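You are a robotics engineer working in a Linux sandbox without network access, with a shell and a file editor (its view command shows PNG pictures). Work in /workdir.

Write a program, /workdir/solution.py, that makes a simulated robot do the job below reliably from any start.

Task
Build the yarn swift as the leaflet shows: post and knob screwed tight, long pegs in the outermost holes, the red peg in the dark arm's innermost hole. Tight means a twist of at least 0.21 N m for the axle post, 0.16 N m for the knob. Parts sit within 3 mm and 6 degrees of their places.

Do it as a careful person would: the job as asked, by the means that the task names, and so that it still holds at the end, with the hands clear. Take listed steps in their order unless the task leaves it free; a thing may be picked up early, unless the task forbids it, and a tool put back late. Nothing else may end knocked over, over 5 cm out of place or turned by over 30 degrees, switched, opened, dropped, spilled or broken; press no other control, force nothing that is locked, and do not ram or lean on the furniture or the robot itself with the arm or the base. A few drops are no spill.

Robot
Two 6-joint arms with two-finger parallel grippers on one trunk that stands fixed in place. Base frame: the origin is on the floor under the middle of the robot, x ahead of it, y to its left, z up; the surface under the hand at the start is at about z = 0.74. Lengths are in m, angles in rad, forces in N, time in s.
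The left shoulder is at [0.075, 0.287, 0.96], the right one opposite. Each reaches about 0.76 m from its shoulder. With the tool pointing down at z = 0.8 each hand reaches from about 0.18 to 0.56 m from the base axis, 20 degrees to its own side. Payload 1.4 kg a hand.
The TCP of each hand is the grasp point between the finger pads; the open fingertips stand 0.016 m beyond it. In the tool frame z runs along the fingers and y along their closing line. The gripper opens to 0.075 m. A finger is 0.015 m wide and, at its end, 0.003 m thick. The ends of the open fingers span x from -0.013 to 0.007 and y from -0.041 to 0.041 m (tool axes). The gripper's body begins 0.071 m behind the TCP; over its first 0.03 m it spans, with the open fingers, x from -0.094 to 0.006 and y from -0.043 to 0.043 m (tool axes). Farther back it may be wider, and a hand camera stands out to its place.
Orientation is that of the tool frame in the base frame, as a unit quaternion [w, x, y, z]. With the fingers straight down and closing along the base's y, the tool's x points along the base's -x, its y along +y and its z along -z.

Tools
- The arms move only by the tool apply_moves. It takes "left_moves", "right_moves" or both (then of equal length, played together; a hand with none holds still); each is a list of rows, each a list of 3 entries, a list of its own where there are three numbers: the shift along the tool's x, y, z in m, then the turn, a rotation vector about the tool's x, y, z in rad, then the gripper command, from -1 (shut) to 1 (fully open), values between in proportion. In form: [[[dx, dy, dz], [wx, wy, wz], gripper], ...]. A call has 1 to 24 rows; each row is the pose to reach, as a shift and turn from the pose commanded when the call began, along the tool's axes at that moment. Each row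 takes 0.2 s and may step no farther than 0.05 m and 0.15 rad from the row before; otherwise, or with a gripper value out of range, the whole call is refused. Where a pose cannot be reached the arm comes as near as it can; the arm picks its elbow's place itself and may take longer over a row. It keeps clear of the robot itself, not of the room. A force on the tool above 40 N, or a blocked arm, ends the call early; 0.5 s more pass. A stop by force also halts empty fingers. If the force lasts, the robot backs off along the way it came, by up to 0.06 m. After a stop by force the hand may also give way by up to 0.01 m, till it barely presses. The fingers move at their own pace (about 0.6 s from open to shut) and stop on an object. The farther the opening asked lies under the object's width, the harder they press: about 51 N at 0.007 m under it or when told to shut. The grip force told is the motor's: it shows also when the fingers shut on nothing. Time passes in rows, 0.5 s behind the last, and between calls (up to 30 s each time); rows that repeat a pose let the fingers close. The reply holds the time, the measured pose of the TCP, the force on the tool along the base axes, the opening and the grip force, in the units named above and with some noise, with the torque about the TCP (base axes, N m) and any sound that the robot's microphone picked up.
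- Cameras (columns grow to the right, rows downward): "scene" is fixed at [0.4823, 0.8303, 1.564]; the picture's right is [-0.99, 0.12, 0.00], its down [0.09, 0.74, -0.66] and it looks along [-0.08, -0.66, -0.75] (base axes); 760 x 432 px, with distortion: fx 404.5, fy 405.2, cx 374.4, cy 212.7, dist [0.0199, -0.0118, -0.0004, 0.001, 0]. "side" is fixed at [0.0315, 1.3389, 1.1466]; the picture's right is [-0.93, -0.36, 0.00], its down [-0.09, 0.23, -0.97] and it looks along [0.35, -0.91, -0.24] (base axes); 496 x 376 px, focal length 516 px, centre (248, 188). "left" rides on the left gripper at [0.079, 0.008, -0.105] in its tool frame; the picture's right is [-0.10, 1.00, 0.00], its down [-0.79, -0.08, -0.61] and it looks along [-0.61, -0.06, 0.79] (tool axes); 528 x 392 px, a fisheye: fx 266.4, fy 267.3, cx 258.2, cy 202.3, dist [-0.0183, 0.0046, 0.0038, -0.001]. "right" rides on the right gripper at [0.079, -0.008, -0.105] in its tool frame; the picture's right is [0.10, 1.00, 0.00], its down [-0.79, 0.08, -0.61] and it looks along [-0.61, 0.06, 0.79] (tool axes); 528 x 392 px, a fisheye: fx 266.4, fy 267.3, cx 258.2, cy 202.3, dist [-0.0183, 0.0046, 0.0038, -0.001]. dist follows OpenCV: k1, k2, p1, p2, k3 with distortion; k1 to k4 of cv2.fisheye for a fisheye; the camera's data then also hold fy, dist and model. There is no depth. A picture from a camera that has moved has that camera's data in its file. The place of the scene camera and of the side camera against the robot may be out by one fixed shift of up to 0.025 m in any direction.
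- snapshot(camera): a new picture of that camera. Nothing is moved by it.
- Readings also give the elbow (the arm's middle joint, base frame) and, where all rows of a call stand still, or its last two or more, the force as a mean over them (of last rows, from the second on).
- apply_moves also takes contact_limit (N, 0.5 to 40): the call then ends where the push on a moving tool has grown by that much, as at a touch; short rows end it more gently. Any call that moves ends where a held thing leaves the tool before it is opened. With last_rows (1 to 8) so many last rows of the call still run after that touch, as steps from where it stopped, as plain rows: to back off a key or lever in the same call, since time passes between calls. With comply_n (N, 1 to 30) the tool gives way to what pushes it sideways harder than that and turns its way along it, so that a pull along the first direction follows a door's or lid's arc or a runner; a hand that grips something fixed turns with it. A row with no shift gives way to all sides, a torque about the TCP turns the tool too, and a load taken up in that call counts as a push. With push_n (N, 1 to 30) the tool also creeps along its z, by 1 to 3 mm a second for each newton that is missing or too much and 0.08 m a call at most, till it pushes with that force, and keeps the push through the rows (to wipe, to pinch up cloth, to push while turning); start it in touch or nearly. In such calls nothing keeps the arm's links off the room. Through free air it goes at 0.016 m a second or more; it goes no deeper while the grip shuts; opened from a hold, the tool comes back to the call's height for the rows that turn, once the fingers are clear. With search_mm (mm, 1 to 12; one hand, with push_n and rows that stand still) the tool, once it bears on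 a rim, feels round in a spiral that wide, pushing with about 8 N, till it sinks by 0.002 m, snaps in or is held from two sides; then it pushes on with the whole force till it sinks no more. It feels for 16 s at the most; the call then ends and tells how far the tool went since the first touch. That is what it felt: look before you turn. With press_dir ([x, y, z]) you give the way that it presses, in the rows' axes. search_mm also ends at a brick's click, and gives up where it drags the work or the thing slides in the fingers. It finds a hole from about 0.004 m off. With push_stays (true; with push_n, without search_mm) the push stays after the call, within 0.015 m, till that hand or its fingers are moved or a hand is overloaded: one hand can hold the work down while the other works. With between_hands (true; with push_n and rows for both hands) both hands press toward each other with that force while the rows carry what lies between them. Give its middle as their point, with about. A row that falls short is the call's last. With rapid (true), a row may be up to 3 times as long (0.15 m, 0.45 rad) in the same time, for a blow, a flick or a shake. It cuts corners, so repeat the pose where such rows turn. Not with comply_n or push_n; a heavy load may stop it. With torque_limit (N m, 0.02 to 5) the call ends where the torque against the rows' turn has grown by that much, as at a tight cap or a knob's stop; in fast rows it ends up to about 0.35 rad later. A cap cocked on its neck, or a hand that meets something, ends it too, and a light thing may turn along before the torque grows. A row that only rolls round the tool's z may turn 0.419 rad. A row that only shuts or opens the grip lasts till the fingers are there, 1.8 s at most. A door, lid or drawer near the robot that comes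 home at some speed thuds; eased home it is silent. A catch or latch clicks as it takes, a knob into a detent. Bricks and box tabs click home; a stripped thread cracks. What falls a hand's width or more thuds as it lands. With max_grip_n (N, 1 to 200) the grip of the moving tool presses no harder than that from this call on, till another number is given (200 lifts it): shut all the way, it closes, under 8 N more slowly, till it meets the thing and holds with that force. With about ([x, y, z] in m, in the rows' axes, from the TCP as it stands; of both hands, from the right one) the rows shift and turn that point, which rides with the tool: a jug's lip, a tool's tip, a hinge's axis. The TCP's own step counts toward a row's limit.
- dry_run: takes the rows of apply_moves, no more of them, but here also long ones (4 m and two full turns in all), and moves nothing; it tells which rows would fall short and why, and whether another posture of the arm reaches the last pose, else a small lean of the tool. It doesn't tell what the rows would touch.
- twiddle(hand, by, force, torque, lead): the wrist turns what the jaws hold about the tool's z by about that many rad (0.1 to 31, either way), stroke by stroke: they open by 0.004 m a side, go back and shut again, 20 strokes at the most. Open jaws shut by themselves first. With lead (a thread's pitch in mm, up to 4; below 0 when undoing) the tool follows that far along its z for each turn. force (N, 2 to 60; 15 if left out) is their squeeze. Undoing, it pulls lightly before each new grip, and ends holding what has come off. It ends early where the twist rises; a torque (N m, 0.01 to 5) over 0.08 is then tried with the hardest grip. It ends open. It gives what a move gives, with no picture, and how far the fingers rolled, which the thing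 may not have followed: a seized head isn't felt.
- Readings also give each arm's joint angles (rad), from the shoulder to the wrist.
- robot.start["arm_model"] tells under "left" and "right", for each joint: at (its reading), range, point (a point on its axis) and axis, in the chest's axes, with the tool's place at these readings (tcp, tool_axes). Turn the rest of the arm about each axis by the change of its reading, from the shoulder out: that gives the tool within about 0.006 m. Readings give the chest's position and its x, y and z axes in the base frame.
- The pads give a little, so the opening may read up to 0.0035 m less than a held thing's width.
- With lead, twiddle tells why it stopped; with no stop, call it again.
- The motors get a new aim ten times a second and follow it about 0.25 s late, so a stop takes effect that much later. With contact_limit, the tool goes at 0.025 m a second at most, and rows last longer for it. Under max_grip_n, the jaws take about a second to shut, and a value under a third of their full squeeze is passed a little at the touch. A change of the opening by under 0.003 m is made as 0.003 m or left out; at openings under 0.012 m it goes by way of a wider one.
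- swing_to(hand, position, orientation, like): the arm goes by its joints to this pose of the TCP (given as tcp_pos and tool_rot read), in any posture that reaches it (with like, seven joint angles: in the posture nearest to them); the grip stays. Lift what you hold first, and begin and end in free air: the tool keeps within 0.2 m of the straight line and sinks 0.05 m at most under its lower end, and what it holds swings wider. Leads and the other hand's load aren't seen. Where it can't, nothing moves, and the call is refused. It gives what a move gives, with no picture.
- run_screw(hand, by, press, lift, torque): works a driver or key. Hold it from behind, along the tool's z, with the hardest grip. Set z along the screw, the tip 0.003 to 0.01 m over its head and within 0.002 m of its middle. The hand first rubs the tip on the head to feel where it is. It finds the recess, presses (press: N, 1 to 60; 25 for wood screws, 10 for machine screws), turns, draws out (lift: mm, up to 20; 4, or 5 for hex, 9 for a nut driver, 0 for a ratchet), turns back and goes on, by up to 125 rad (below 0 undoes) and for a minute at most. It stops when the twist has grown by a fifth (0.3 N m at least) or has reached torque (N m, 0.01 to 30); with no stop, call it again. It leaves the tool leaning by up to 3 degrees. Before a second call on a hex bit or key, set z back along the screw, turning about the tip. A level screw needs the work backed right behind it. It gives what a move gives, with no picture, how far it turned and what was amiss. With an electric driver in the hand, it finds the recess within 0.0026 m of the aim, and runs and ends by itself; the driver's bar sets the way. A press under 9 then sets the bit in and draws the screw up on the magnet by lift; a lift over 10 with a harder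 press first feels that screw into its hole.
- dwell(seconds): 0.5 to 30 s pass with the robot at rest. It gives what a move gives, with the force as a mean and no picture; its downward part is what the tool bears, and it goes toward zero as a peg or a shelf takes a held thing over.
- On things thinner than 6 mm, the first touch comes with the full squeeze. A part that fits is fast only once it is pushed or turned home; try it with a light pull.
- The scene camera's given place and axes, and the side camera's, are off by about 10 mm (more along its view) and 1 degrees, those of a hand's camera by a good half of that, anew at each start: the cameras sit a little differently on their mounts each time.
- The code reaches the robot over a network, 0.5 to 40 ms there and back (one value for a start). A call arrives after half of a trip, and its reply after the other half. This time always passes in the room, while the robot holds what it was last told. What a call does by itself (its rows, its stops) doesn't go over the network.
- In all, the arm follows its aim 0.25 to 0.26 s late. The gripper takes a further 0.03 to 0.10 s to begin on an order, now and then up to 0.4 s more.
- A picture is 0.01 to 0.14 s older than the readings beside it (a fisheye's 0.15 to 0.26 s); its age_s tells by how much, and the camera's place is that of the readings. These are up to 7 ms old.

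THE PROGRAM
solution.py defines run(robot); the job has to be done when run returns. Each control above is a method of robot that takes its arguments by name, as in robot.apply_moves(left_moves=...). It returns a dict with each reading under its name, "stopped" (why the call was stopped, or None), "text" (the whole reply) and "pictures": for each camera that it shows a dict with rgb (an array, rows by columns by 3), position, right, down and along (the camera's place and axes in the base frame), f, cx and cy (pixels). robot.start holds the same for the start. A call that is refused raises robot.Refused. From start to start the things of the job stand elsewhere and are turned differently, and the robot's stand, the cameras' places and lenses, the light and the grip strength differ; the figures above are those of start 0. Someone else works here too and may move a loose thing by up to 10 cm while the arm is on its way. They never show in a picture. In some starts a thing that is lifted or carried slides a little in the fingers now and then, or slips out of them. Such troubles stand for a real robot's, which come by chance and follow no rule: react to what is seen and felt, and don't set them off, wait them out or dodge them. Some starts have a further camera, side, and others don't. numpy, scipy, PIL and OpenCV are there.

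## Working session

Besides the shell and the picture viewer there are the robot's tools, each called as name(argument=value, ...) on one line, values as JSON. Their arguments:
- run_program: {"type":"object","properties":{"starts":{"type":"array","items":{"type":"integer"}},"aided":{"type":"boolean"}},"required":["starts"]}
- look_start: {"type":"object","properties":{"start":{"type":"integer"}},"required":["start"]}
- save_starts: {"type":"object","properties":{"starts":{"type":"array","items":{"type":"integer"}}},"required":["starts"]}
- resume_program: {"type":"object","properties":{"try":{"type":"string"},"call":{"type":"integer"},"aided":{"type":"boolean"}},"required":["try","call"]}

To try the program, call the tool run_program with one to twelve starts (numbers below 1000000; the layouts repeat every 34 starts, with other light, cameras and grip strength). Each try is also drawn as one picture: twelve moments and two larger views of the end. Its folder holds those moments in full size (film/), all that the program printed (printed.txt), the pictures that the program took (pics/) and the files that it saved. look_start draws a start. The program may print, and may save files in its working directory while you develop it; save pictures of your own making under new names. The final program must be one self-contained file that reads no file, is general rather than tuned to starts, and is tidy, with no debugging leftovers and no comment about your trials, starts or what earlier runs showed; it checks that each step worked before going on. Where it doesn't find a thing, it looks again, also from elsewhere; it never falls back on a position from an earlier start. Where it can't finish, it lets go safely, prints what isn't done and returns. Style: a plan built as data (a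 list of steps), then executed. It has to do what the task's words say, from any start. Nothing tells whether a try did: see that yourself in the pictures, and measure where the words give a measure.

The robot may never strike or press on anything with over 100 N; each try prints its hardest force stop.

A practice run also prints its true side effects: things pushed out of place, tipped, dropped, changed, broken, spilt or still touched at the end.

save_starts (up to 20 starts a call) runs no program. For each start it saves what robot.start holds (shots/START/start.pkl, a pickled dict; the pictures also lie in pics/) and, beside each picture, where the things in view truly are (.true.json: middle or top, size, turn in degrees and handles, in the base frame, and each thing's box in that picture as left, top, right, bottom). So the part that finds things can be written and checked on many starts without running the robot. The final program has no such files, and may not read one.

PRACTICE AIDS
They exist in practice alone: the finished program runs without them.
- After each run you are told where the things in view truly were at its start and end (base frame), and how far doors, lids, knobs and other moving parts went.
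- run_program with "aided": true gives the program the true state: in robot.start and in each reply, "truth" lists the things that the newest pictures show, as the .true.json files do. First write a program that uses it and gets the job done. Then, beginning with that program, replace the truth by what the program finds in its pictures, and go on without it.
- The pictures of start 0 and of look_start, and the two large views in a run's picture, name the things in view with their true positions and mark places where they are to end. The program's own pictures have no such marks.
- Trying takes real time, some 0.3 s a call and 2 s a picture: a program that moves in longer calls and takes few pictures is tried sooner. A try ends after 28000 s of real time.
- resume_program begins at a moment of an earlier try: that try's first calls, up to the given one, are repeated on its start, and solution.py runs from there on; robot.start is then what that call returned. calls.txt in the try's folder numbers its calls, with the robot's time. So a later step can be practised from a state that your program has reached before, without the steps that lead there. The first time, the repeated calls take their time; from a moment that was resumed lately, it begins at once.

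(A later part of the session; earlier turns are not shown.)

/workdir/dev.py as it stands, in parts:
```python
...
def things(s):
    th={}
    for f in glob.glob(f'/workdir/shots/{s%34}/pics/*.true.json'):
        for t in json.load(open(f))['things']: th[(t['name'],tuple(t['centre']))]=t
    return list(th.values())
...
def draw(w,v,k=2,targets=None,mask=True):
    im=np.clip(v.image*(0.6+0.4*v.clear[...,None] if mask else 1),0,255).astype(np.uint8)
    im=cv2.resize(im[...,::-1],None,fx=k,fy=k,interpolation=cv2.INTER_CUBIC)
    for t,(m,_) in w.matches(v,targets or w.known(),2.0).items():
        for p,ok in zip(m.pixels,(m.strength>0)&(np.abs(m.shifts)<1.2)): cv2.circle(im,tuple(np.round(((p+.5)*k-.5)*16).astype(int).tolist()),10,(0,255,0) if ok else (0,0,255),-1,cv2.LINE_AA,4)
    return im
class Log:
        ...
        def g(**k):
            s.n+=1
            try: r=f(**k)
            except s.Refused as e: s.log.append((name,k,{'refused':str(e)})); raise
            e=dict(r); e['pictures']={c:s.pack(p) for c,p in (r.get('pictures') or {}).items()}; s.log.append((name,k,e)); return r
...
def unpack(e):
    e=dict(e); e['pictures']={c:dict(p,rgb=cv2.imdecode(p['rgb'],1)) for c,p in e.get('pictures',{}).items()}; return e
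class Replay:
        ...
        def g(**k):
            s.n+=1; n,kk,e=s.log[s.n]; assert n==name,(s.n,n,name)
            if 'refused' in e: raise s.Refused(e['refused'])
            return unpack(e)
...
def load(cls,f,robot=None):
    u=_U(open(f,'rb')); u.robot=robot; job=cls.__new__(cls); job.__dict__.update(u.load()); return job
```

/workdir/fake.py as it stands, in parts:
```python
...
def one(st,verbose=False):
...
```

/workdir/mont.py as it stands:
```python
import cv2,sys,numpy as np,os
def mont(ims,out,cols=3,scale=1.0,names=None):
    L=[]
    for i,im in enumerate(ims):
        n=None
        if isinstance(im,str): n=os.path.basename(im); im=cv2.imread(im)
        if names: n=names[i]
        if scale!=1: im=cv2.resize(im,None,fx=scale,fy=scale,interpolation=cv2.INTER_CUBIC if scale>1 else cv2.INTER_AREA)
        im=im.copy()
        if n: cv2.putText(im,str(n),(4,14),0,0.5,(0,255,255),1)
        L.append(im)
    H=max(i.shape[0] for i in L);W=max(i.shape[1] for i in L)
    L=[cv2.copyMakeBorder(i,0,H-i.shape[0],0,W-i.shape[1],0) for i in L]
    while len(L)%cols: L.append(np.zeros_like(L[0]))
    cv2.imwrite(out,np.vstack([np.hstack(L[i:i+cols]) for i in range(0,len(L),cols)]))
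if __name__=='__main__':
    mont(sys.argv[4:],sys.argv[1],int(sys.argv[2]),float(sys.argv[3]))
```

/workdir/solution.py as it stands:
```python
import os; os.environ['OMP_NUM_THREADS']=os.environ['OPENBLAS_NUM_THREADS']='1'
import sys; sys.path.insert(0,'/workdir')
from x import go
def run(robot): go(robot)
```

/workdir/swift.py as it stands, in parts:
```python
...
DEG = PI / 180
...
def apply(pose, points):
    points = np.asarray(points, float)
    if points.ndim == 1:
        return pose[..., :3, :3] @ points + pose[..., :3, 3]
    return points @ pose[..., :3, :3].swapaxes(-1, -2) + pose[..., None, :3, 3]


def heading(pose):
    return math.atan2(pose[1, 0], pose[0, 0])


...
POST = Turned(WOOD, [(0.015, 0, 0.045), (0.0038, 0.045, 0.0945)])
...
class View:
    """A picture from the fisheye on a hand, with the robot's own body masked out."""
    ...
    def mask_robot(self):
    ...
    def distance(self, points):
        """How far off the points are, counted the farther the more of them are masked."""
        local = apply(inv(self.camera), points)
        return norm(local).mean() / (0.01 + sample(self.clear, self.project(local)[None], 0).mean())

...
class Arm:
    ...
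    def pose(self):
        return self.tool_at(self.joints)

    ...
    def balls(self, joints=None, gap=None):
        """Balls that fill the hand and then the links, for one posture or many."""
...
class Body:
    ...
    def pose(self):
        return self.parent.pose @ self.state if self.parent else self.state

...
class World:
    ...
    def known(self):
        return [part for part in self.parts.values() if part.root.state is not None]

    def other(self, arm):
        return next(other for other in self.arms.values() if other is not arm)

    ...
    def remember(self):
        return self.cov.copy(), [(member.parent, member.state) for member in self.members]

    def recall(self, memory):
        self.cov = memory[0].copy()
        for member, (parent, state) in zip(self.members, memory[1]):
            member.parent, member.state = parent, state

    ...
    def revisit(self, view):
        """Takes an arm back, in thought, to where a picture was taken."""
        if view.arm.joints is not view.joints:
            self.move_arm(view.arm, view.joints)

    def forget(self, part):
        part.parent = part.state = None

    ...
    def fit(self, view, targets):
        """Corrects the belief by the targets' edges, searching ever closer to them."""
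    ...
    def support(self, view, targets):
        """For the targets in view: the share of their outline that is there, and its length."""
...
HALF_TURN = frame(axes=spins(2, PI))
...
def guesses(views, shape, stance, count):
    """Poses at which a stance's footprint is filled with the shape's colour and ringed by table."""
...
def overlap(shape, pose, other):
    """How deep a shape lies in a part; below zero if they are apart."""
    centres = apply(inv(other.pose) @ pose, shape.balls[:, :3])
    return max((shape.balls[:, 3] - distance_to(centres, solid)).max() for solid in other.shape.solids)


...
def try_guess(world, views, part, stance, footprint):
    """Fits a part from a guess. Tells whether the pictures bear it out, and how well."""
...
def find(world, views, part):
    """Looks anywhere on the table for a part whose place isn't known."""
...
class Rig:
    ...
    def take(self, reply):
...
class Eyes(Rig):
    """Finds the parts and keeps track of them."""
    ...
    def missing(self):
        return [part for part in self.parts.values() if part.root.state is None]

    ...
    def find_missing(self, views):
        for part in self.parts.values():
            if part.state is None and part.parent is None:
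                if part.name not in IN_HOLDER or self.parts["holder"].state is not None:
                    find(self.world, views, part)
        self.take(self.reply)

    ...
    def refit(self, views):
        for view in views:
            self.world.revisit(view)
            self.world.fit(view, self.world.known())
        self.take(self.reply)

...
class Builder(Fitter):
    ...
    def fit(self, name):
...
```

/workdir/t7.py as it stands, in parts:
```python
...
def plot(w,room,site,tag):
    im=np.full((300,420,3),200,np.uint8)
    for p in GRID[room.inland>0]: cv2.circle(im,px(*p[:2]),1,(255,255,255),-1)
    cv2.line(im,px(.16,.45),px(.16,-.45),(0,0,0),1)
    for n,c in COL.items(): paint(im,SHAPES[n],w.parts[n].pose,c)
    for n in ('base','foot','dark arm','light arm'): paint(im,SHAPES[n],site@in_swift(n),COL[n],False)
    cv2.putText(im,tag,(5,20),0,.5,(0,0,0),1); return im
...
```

View /workdir/runs/023_start4/film.png

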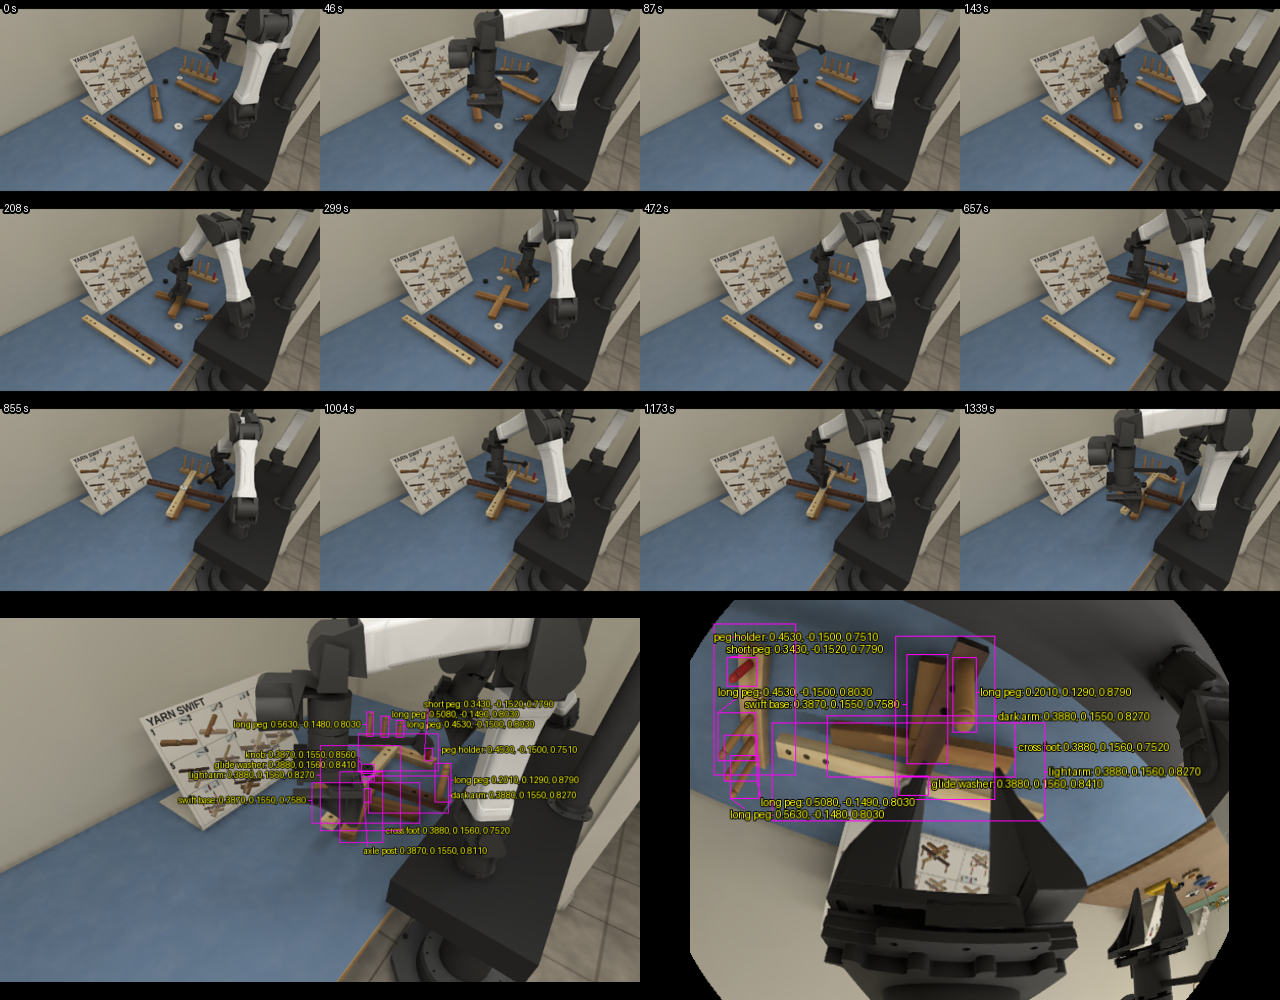

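```bash
cd /workdir; ls -l --time-style=full-iso runs/023_start2/solution.py runs/023_start2/log.pkl runs/023_start4/solution.py runs/023_start4/s1.pkl runs/023_start4/log.pkl | cut -c25-; cat > km.py <<'E'
import cv2,sys,glob
from mont import mont
run=sys.argv[1]; ims=[]
for k in sys.argv[2:]:
    im=cv2.imread(f'/workdir/runs/{run}/k{int(k):04d}.jpg'); cv2.putText(im,k,(10,40),0,1.2,(0,255,255),2); ims.append(im[:660])
n=len(ims); mont(ims,'/workdir/v/a.png',min(n,2 if n<5 else 3),.9 if n<5 else .6)
E
ls runs/023_start4/k05*; python3 km.py 023_start4 272 532 551 563 566 598; python3 - <<'E'
from dev import *
L=pickle.load(open('runs/023_start4/log.pkl','rb'))
for i,(n,k,e) in enumerate(L):
    if n=='snapshot' and i>380: print(i,[(x['name'][:5],x['centre'][:2],x['yaw'],x['tilt']) for x in e.get('truth',[]) if x['name'] in('dark arm','swift base')])
E
```

```text
 42778635 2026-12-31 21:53:13.955285974 +0000 runs/023_start2/log.pkl
      165 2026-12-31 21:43:46.431993256 +0000 runs/023_start2/solution.py
 37315760 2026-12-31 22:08:04.323323529 +0000 runs/023_start4/log.pkl
  1428597 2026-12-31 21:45:27.155266285 +0000 runs/023_start4/s1.pkl
      165 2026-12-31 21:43:46.055319027 +0000 runs/023_start4/solution.py
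runs/023_start4/k0507.jpg
runs/023_start4/k0532.jpg
runs/023_start4/k0535.jpg
runs/023_start4/k0538.jpg
runs/023_start4/k0540.jpg
runs/023_start4/k0551.jpg
runs/023_start4/k0554.jpg
runs/023_start4/k0556.jpg
runs/023_start4/k0561.jpg
runs/023_start4/k0563.jpg
runs/023_start4/k0566.jpg
runs/023_start4/k0574.jpg
runs/023_start4/k0578.jpg
runs/023_start4/k0581.jpg
runs/023_start4/k0588.jpg
runs/023_start4/k0598.jpg
384 [('swift', [0.384, 0.156], 15.0, 0), ('dark ', [0.384, 0.156], 15.0, 0)]
388 [('swift', [0.384, 0.156], 15.0, 0), ('dark ', [0.384, 0.156], 15.0, 0)]
390 [('swift', [0.384, 0.156], 15.0, 0), ('dark ', [0.384, 0.156], 15.0, 0)]
395 [('swift', [0.384, 0.156], 15.0, 0), ('dark ', [0.384, 0.156], 15.0, 0)]
398 [('swift', [0.384, 0.156], 15.0, 0), ('dark ', [0.384, 0.156], 15.0, 0)]
403 [('swift', [0.384, 0.156], 15.0, 0), ('dark ', [0.384, 0.156], 15.0, 0)]
406 [('swift', [0.384, 0.156], 15.0, 0), ('dark ', [0.384, 0.156], 15.0, 0)]
408 [('swift', [0.384, 0.156], 15.0, 0), ('dark ', [0.384, 0.156], 15.0, 0)]
413 [('swift', [0.384, 0.156], 15.0, 0), ('dark ', [0.384, 0.156], 15.0, 0)]
415 [('swift', [0.384, 0.156], 15.0, 0), ('dark ', [0.384, 0.156], 15.0, 0)]
418 [('swift', [0.384, 0.156], 15.0, 0), ('dark ', [0.384, 0.156], 15.0, 0)]
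427 [('swift', [0.384, 0.156], 15.0, 0), ('dark ', [0.383, 0.156], 15.0, 0)]
437 [('swift', [0.384, 0.156], 15.0, 0), ('dark ', [0.384, 0.156], 15.0, 0)]
447 [('swift', [0.384, 0.156], 15.0, 0), ('dark ', [0.384, 0.156], 15.0, 0)]
457 [('swift', [0.385, 0.156], 15.0, 0), ('dark ', [0.385, 0.156], 15.0, 0)]
467 [('swift', [0.385, 0.156], 15.0, 0), ('dark ', [0.385, 0.156], 15.0, 0)]
477 [('swift', [0.385, 0.156], 15.0, 0), ('dark ', [0.385, 0.156], 15.0, 0)]
487 [('swift', [0.385, 0.157], 15.0, 0), ('dark ', [0.385, 0.157], 15.0, 0)]
497 [('swift', [0.385, 0.157], 15.0, 0), ('dark ', [0.386, 0.157], 15.0, 0)]
507 [('swift', [0.385, 0.157], 15.0, 0), ('dark ', [0.386, 0.157], 15.0, 0)]
532 [('swift', [0.385, 0.156], 16.0, 0), ('dark ', [0.386, 0.156], 13.0, 0)]
535 [('swift', [0.385, 0.156], 16.0, 0), ('dark ', [0.386, 0.156], 13.0, 0)]
538 [('swift', [0.385, 0.156], 16.0, 0), ('dark ', [0.386, 0.156], 13.0, 0)]
540 [('swift', [0.385, 0.156], 16.0, 0), ('dark ', [0.386, 0.156], 13.0, 0)]
551 [('swift', [0.387, 0.155], 17.0, 0), ('dark ', [0.388, 0.155], 8.0, 0)]
554 [('swift', [0.387, 0.155], 17.0, 0), ('dark ', [0.388, 0.155], 8.0, 0)]
556 [('swift', [0.387, 0.155], 17.0, 0), ('dark ', [0.388, 0.155], 8.0, 0)]
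561 [('swift', [0.387, 0.155], 17.0, 0), ('dark ', [0.388, 0.155], 8.0, 0)]
563 [('swift', [0.387, 0.155], 17.0, 0), ('dark ', [0.388, 0.155], 8.0, 0)]
566 [('swift', [0.387, 0.155], 17.0, 0), ('dark ', [0.388, 0.155], 8.0, 0)]
574 [('swift', [0.387, 0.155], 17.0, 0), ('dark ', [0.388, 0.155], 8.0, 0)]
578 [('swift', [0.387, 0.155], 17.0, 0), ('dark ', [0.388, 0.155], 8.0, 0)]
581 [('swift', [0.387, 0.155], 17.0, 0), ('dark ', [0.388, 0.155], 8.0, 0)]
588 [('swift', [0.387, 0.155], 17.0, 0), ('dark ', [0.387, 0.155], 8.0, 3)]
598 [('swift', [0.387, 0.155], 17.0, 0), ('dark ', [0.388, 0.155], 8.0, 0)]
```

View /workdir/v/a.png

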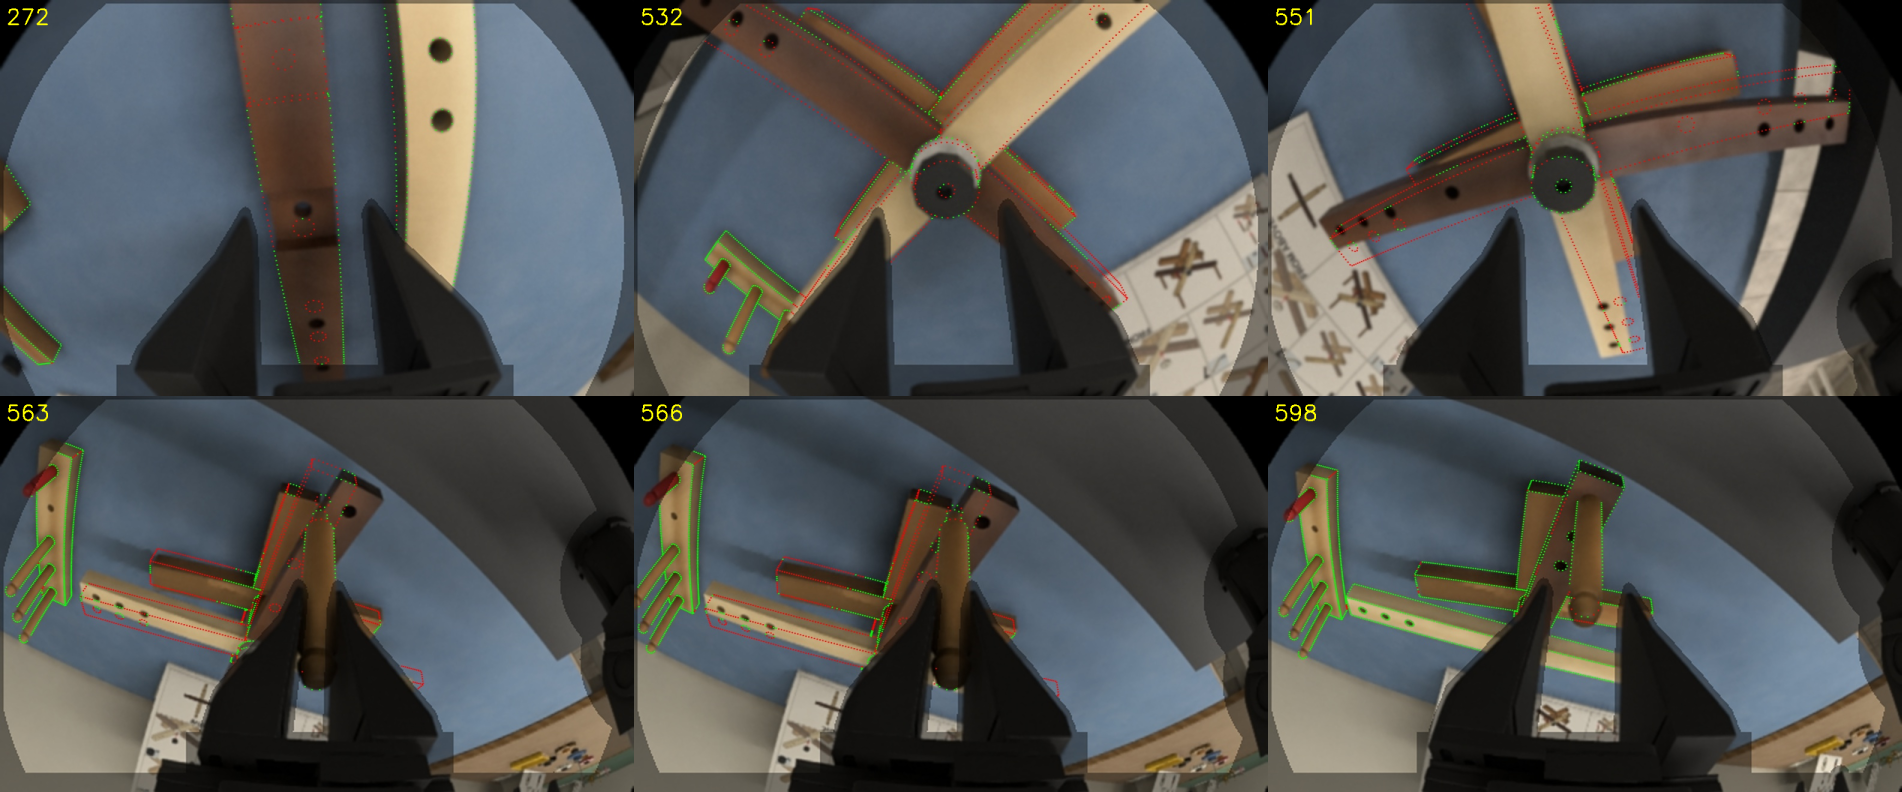

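```bash
cd /workdir; export OMP_NUM_THREADS=1 OPENBLAS_NUM_THREADS=1; cat > t10.py <<'E'
from dev import *
def survey_views(run,upto=60):
    """replays the survey's pictures through the present code"""
    R=Replay(run); j=Eyes(R); w=j.world; views=[]
    for n,k,e in R.log[1:upto]:
        if n=='snapshot' and len(views)<12:
            a=w.arms[k['camera']]; v=View(unpack(e)['pictures'][a.name],a,w.other(a)); views.append(v); w.fit(v,[a]); v.mask_robot(); w.fit(v,w.known())
            for p in j.missing():
                if not p.shape.round: find(w,[v],p)
        elif 'left_tcp_pos' in e: j.take(e)
    j.refit(views)
    for p in j.parts.values(): w.forget(p)
    j.find_missing(views); j.refit(views); return j,views
if __name__=='__main__':
    j,views=survey_views('runs/023_start2'); w=j.world; print([p.name for p in j.missing()])
    for st in POST.stances: print([ (g[:2,3],round(heading(g)/DEG)) for g in guesses(views,POST,st,6)])
    P=np.array([[.31,-.326,.755]]); vs=sorted(views,key=lambda v:v.distance(P))[:4]; ims=[]
    for v in vs: w.revisit(v); w.fit(v,w.known()); ims.append(draw(w,v,2)[:660])
    mont(ims,'v/a.png',2,.9)
    L=pickle.load(open('runs/023_start4/log.pkl','rb'))
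    for i in range(19,26): 
        n,k,e=L[i]; print(i,n,list(k)[:1],e.get('right_tcp_pos'),e.get('right_joint angles'),e.get('left_tcp_pos'),e.get('left_joint angles'))
E
python3 t10.py
```

```text
['post']
[(array([0.575, 0.185]), 0), (array([ 0.38 , -0.125]), 0), (array([ 0.305, -0.315]), 0), (array([ 0.525, -0.31 ]), 0), (array([0.51 , 0.175]), 0), (array([ 0.305, -0.25 ]), 0)]
[(array([ 0.38 , -0.125]), 89), (array([ 0.305, -0.32 ]), 30), (array([0.325, 0.135]), 89), (array([ 0.65 , -0.085]), 89), (array([0.59 , 0.185]), 104), (array([0.5  , 0.165]), 89)]
19 snapshot ['camera'] None None None None
20 apply_moves ['right_moves'] [0.2961, -0.1219, 1.0016] [0.763, 0.216, 0.0, 1.503, 1.447, 1.578, -0.862] [0.2352, 0.4519, 0.999] [-0.689, 0.075, 0.0, 1.686, 1.447, 1.611, 0.023]
21 snapshot ['camera'] None None None None
22 apply_moves ['right_moves'] [0.4111, -0.0991, 1.0004] [0.525, 0.33, 0.0, 1.361, 1.068, 1.567, -0.059] [0.2352, 0.4519, 0.999] [-0.689, 0.075, 0.0, 1.686, 1.447, 1.611, 0.023]
23 snapshot ['camera'] None None None None
24 apply_moves ['right_moves'] [0.0399, -0.0272, 0.9217] [1.536, 0.244, 0.0, 1.803, 1.171, 1.518, 0.49] [0.2352, 0.4519, 0.999] [-0.689, 0.075, 0.0, 1.686, 1.447, 1.611, 0.023]
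25 apply_moves ['left_moves'] [0.0399, -0.0273, 0.9217] [1.536, 0.244, 0.0, 1.803, 1.171, 1.518, 0.49] [0.2352, 0.4519, 0.999] [-0.689, 0.075, 0.0, 1.686, 1.447, 1.611, 0.023]
```

View /workdir/v/a.png

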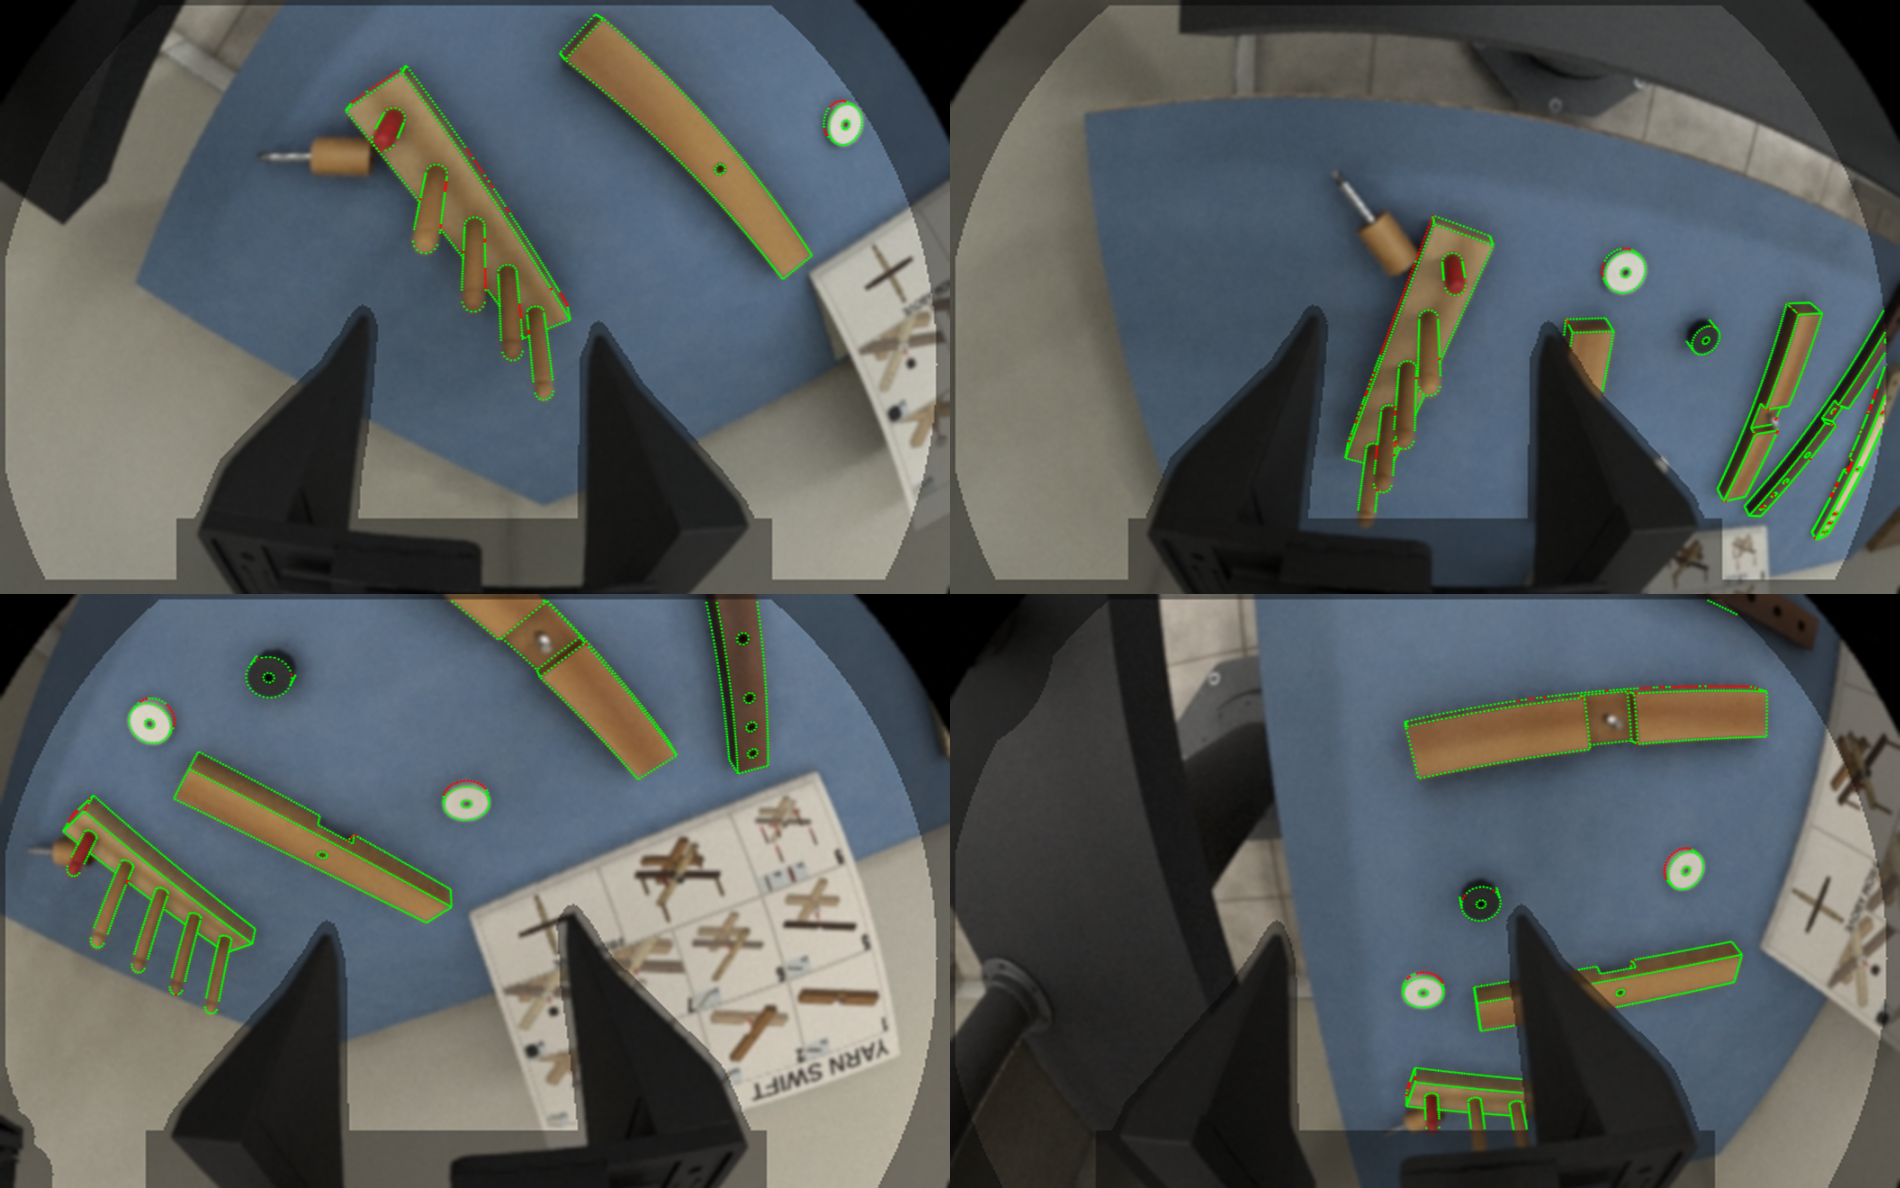

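```bash
cd /workdir; export OMP_NUM_THREADS=1 OPENBLAS_NUM_THREADS=1; python3 - <<'E'
from t10 import *
j,views=survey_views('runs/023_start2'); w=j.world; p=j.parts['post']; st=POST.stances[1]; g=guesses(views,POST,st,6)[1]
spots=apply(g@st.pose,POST.balls[:,:3]); near=sorted(views,key=lambda v:v.distance(spots))[:3]; b=w.remember()
print([round(overlap(POST,g@st.pose,o),3) for o in w.known()])
for gg in (g,g@HALF_TURN):
    print(try_guess(w,near,p,st,gg),p.pose[:3,3],p.pose[:3,2],[np.round(list(w.support(v,[p]).values()),2) for v in near[-1:]],max(overlap(POST,p.pose,o) for o in w.known() if o is not p)); w.recall(b)
E
cat > t11.py <<'E'
from fake import *
import swift
ims=[]
for s in map(int,sys.argv[1:]):
    j=one(s); im=plot(j.world,j.room,j.site,str(s)); ims.append(im)
    for n,p in j.parts.items():
        if p.parent is None and apply(p.pose,p.shape.balls[:,:3])[:,0].mean()<.25 or p.parent in j.arms: print('    ',n,p.pose[:3,3],'axis',p.pose[:3,2 if p.shape.round else 0],p.parent and p.parent.name)
mont(ims,'v/a.png',4,1.1)
E
python3 t11.py 3 6 15 18 33 16 21 27 28 9 14 24 | cut -c1-200
```

```text
[np.float64(0.011), np.float64(-0.675), np.float64(-0.576), np.float64(-0.397), np.float64(-0.133), np.float64(-0.265), np.float64(-0.345), np.float64(-0.162), np.float64(-0.03), np.float64(-0.002), np.float64(-0.048), np.float64(-0.102), np.float64(-0.157)]
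(False, np.float64(31.98380488811026)) [ 0.29  -0.331  0.755] [0.79  0.613 0.   ] [array([[ 0.92, 13.34]])] 0.010842520525338177
(True, np.float64(17.24514648598869)) [ 0.325 -0.303  0.755] [-0.812 -0.583 -0.   ] [array([[ 0.93, 13.36]])] -0.00741379950104528
3 1s site [0.41 0.17] 75 hops 2 aside 1 drag 0 sweeps 0 span [] holes [] [] FAIL screw the axle post tight: no hand can take the post there
6 1s site [0.4  0.14] -165 hops 2 aside 1 drag 0 sweeps 0 span [] holes [] [] FAIL screw the axle post tight: no hand can take the post there
15 1s site [0.4  0.16] 60 hops 2 aside 1 drag 0 sweeps 0 span [] holes [] [] FAIL screw the axle post tight: no hand can take the post there
18 1s site [0.39 0.14] -150 hops 2 aside 0 drag 0 sweeps 0 span [] holes [] [] FAIL screw the axle post tight: no hand can take the post there
     washer 1 [ 0.221 -0.173  0.74 ] axis [0. 0. 1.] None
33 1s site [0.4  0.19] 165 hops 2 aside 0 drag 0 sweeps 0 span [] holes [] [] FAIL screw the axle post tight: no hand can take the post there
     washer 1 [0.222 0.051 0.74 ] axis [0. 0. 1.] None
     post [ 0.254 -0.131  0.755] axis [-0.545  0.839  0.   ] None
16 12s site [0.39 0.15] 45 hops 8 aside 1 drag 0 sweeps 0 span [3.9] holes [] [] FAIL put the second washer on: no hand can take the washer 2 there
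21 1s site [0.4  0.13] -135 hops 1 aside 0 drag 0 sweeps 0 span [] holes [] [] FAIL cross the foot over the base: no hand can take the foot there
27 1s site [0.39 0.19] -150 hops 1 aside 0 drag 0 sweeps 0 span [] holes [] [] FAIL cross the foot over the base: no hand can take the foot there
28 11s site [0.4  0.15] 30 hops 9 aside 0 drag 0 sweeps 0 span [3.9] holes [] [] FAIL screw the knob tight: no hand can take the knob there
9 3s site [0.41 0.17] 150 hops 2 aside 1 drag 0 sweeps 0 span [] holes [] [] FAIL cross the foot over the base: no free way for the left arm
     foot [0.277 0.047 0.78 ] axis [ 1.    -0.    -0.002] left
     washer 1 [0.211 0.278 0.74 ] axis [0. 0. 1.] None
14 13s site [0.39 0.12] 45 hops 7 aside 1 drag 0 sweeps 0 span [1.6] holes [] [] FAIL cross the light arm over it: no free way for the left arm
     light arm [0.456 0.605 0.779] axis [ 1.    -0.017 -0.002] left
24 3s site [0.4  0.16] 150 hops 2 aside 1 drag 0 sweeps 0 span [] holes [] [] FAIL cross the foot over the base: no free way for the left arm
     foot [0.294 0.031 0.78 ] axis [ 1.    -0.018 -0.002] left
     knob [0.228 0.127 0.74 ] axis [0. 0. 1.] None
```

View /workdir/v/a.png

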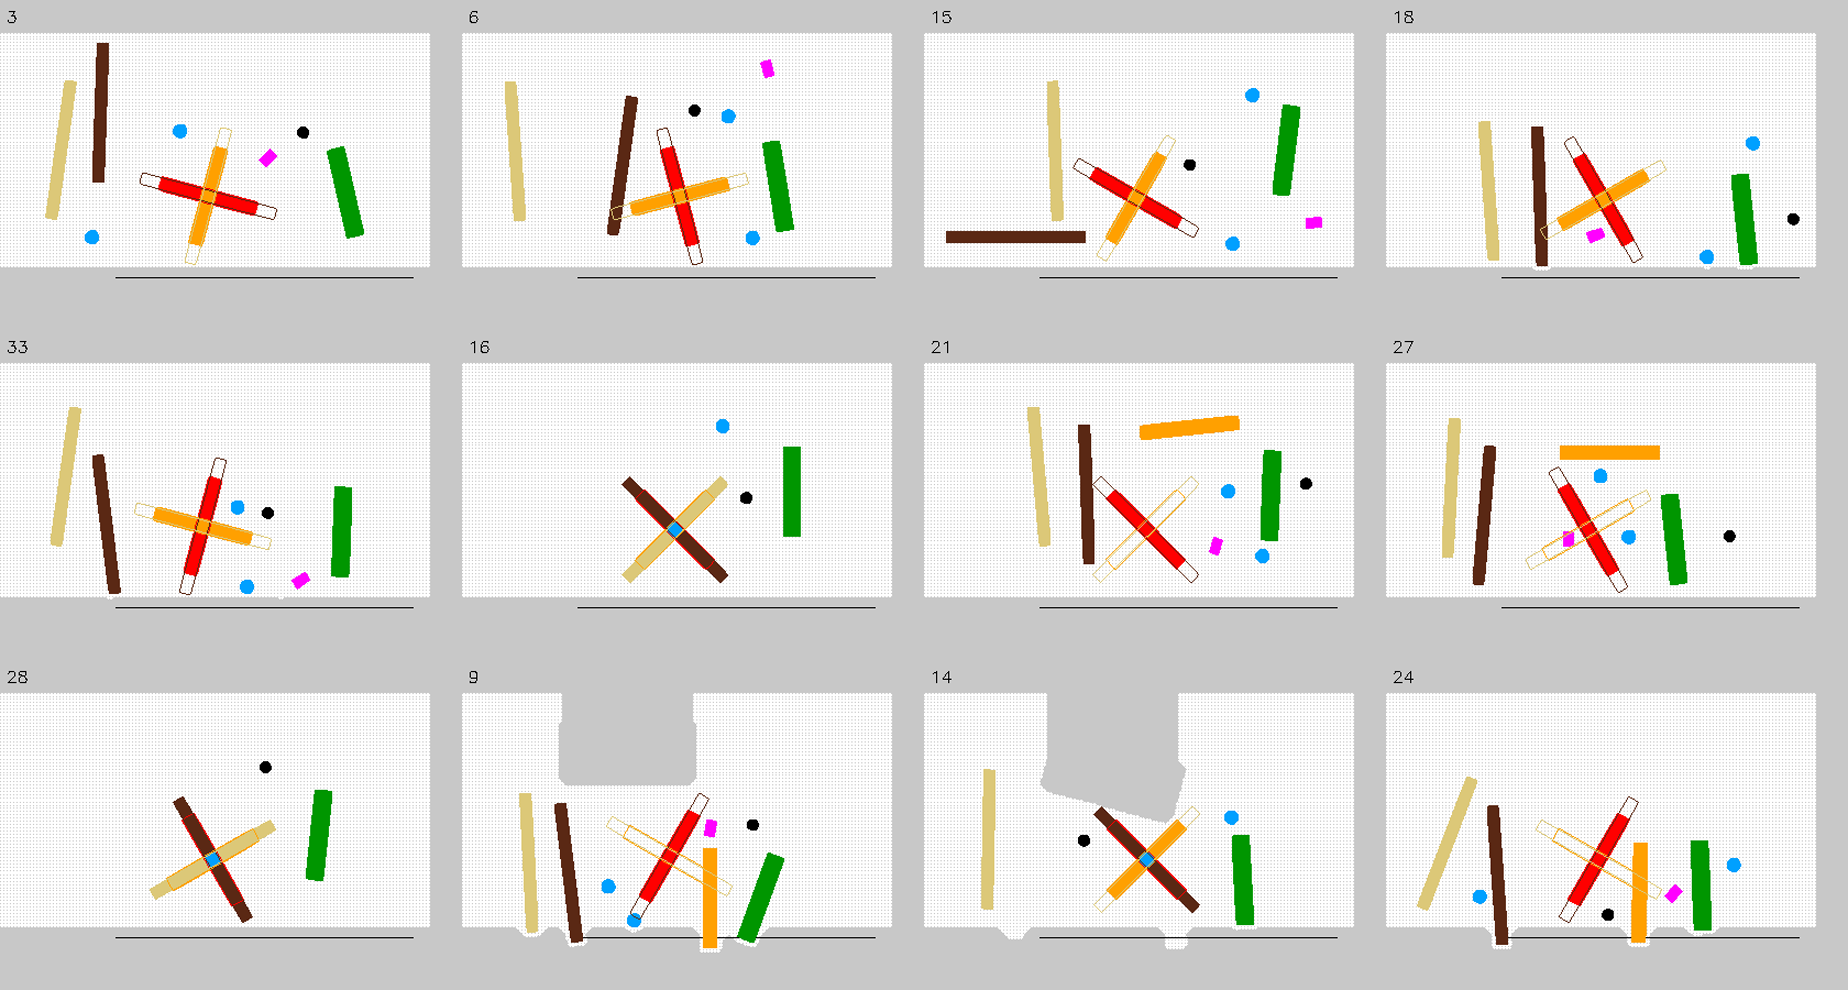

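```bash
cd /workdir; export OMP_NUM_THREADS=1 OPENBLAS_NUM_THREADS=1; python3 - <<'E'
from dev import *
for s in range(34):
    for t in things(s):
        if t['name']=='leaflet': print(s,t['centre'],t['yaw'],t.get('size'),t['tilt'],t['foot_top_z'],end=' | '); break
ims=[cv2.imread(glob.glob(f'shots/{s}/pics/*scene.png')[0]) for s in (14,9,24,27)]
mont(ims,'v/a.png',2,1.25)
E
```

```text
9 [0.714, 0.3, 0.873] -90.0 [0.42, 0.193, 0.265] 0 [0.74, 1.005] | 14 [0.646, 0.226, 0.873] -105.0 [0.42, 0.193, 0.265] 0 [0.74, 1.005] | 17 [0.764, 0.25, 0.873] -90.0 [0.42, 0.193, 0.265] 0 [0.74, 1.005] | 22 [0.716, 0.09, 0.873] -94.0 [0.42, 0.193, 0.265] 0 [0.74, 1.005] | 29 [0.756, 0.123, 0.873] -87.0 [0.42, 0.193, 0.265] 0 [0.74, 1.005] | 
```

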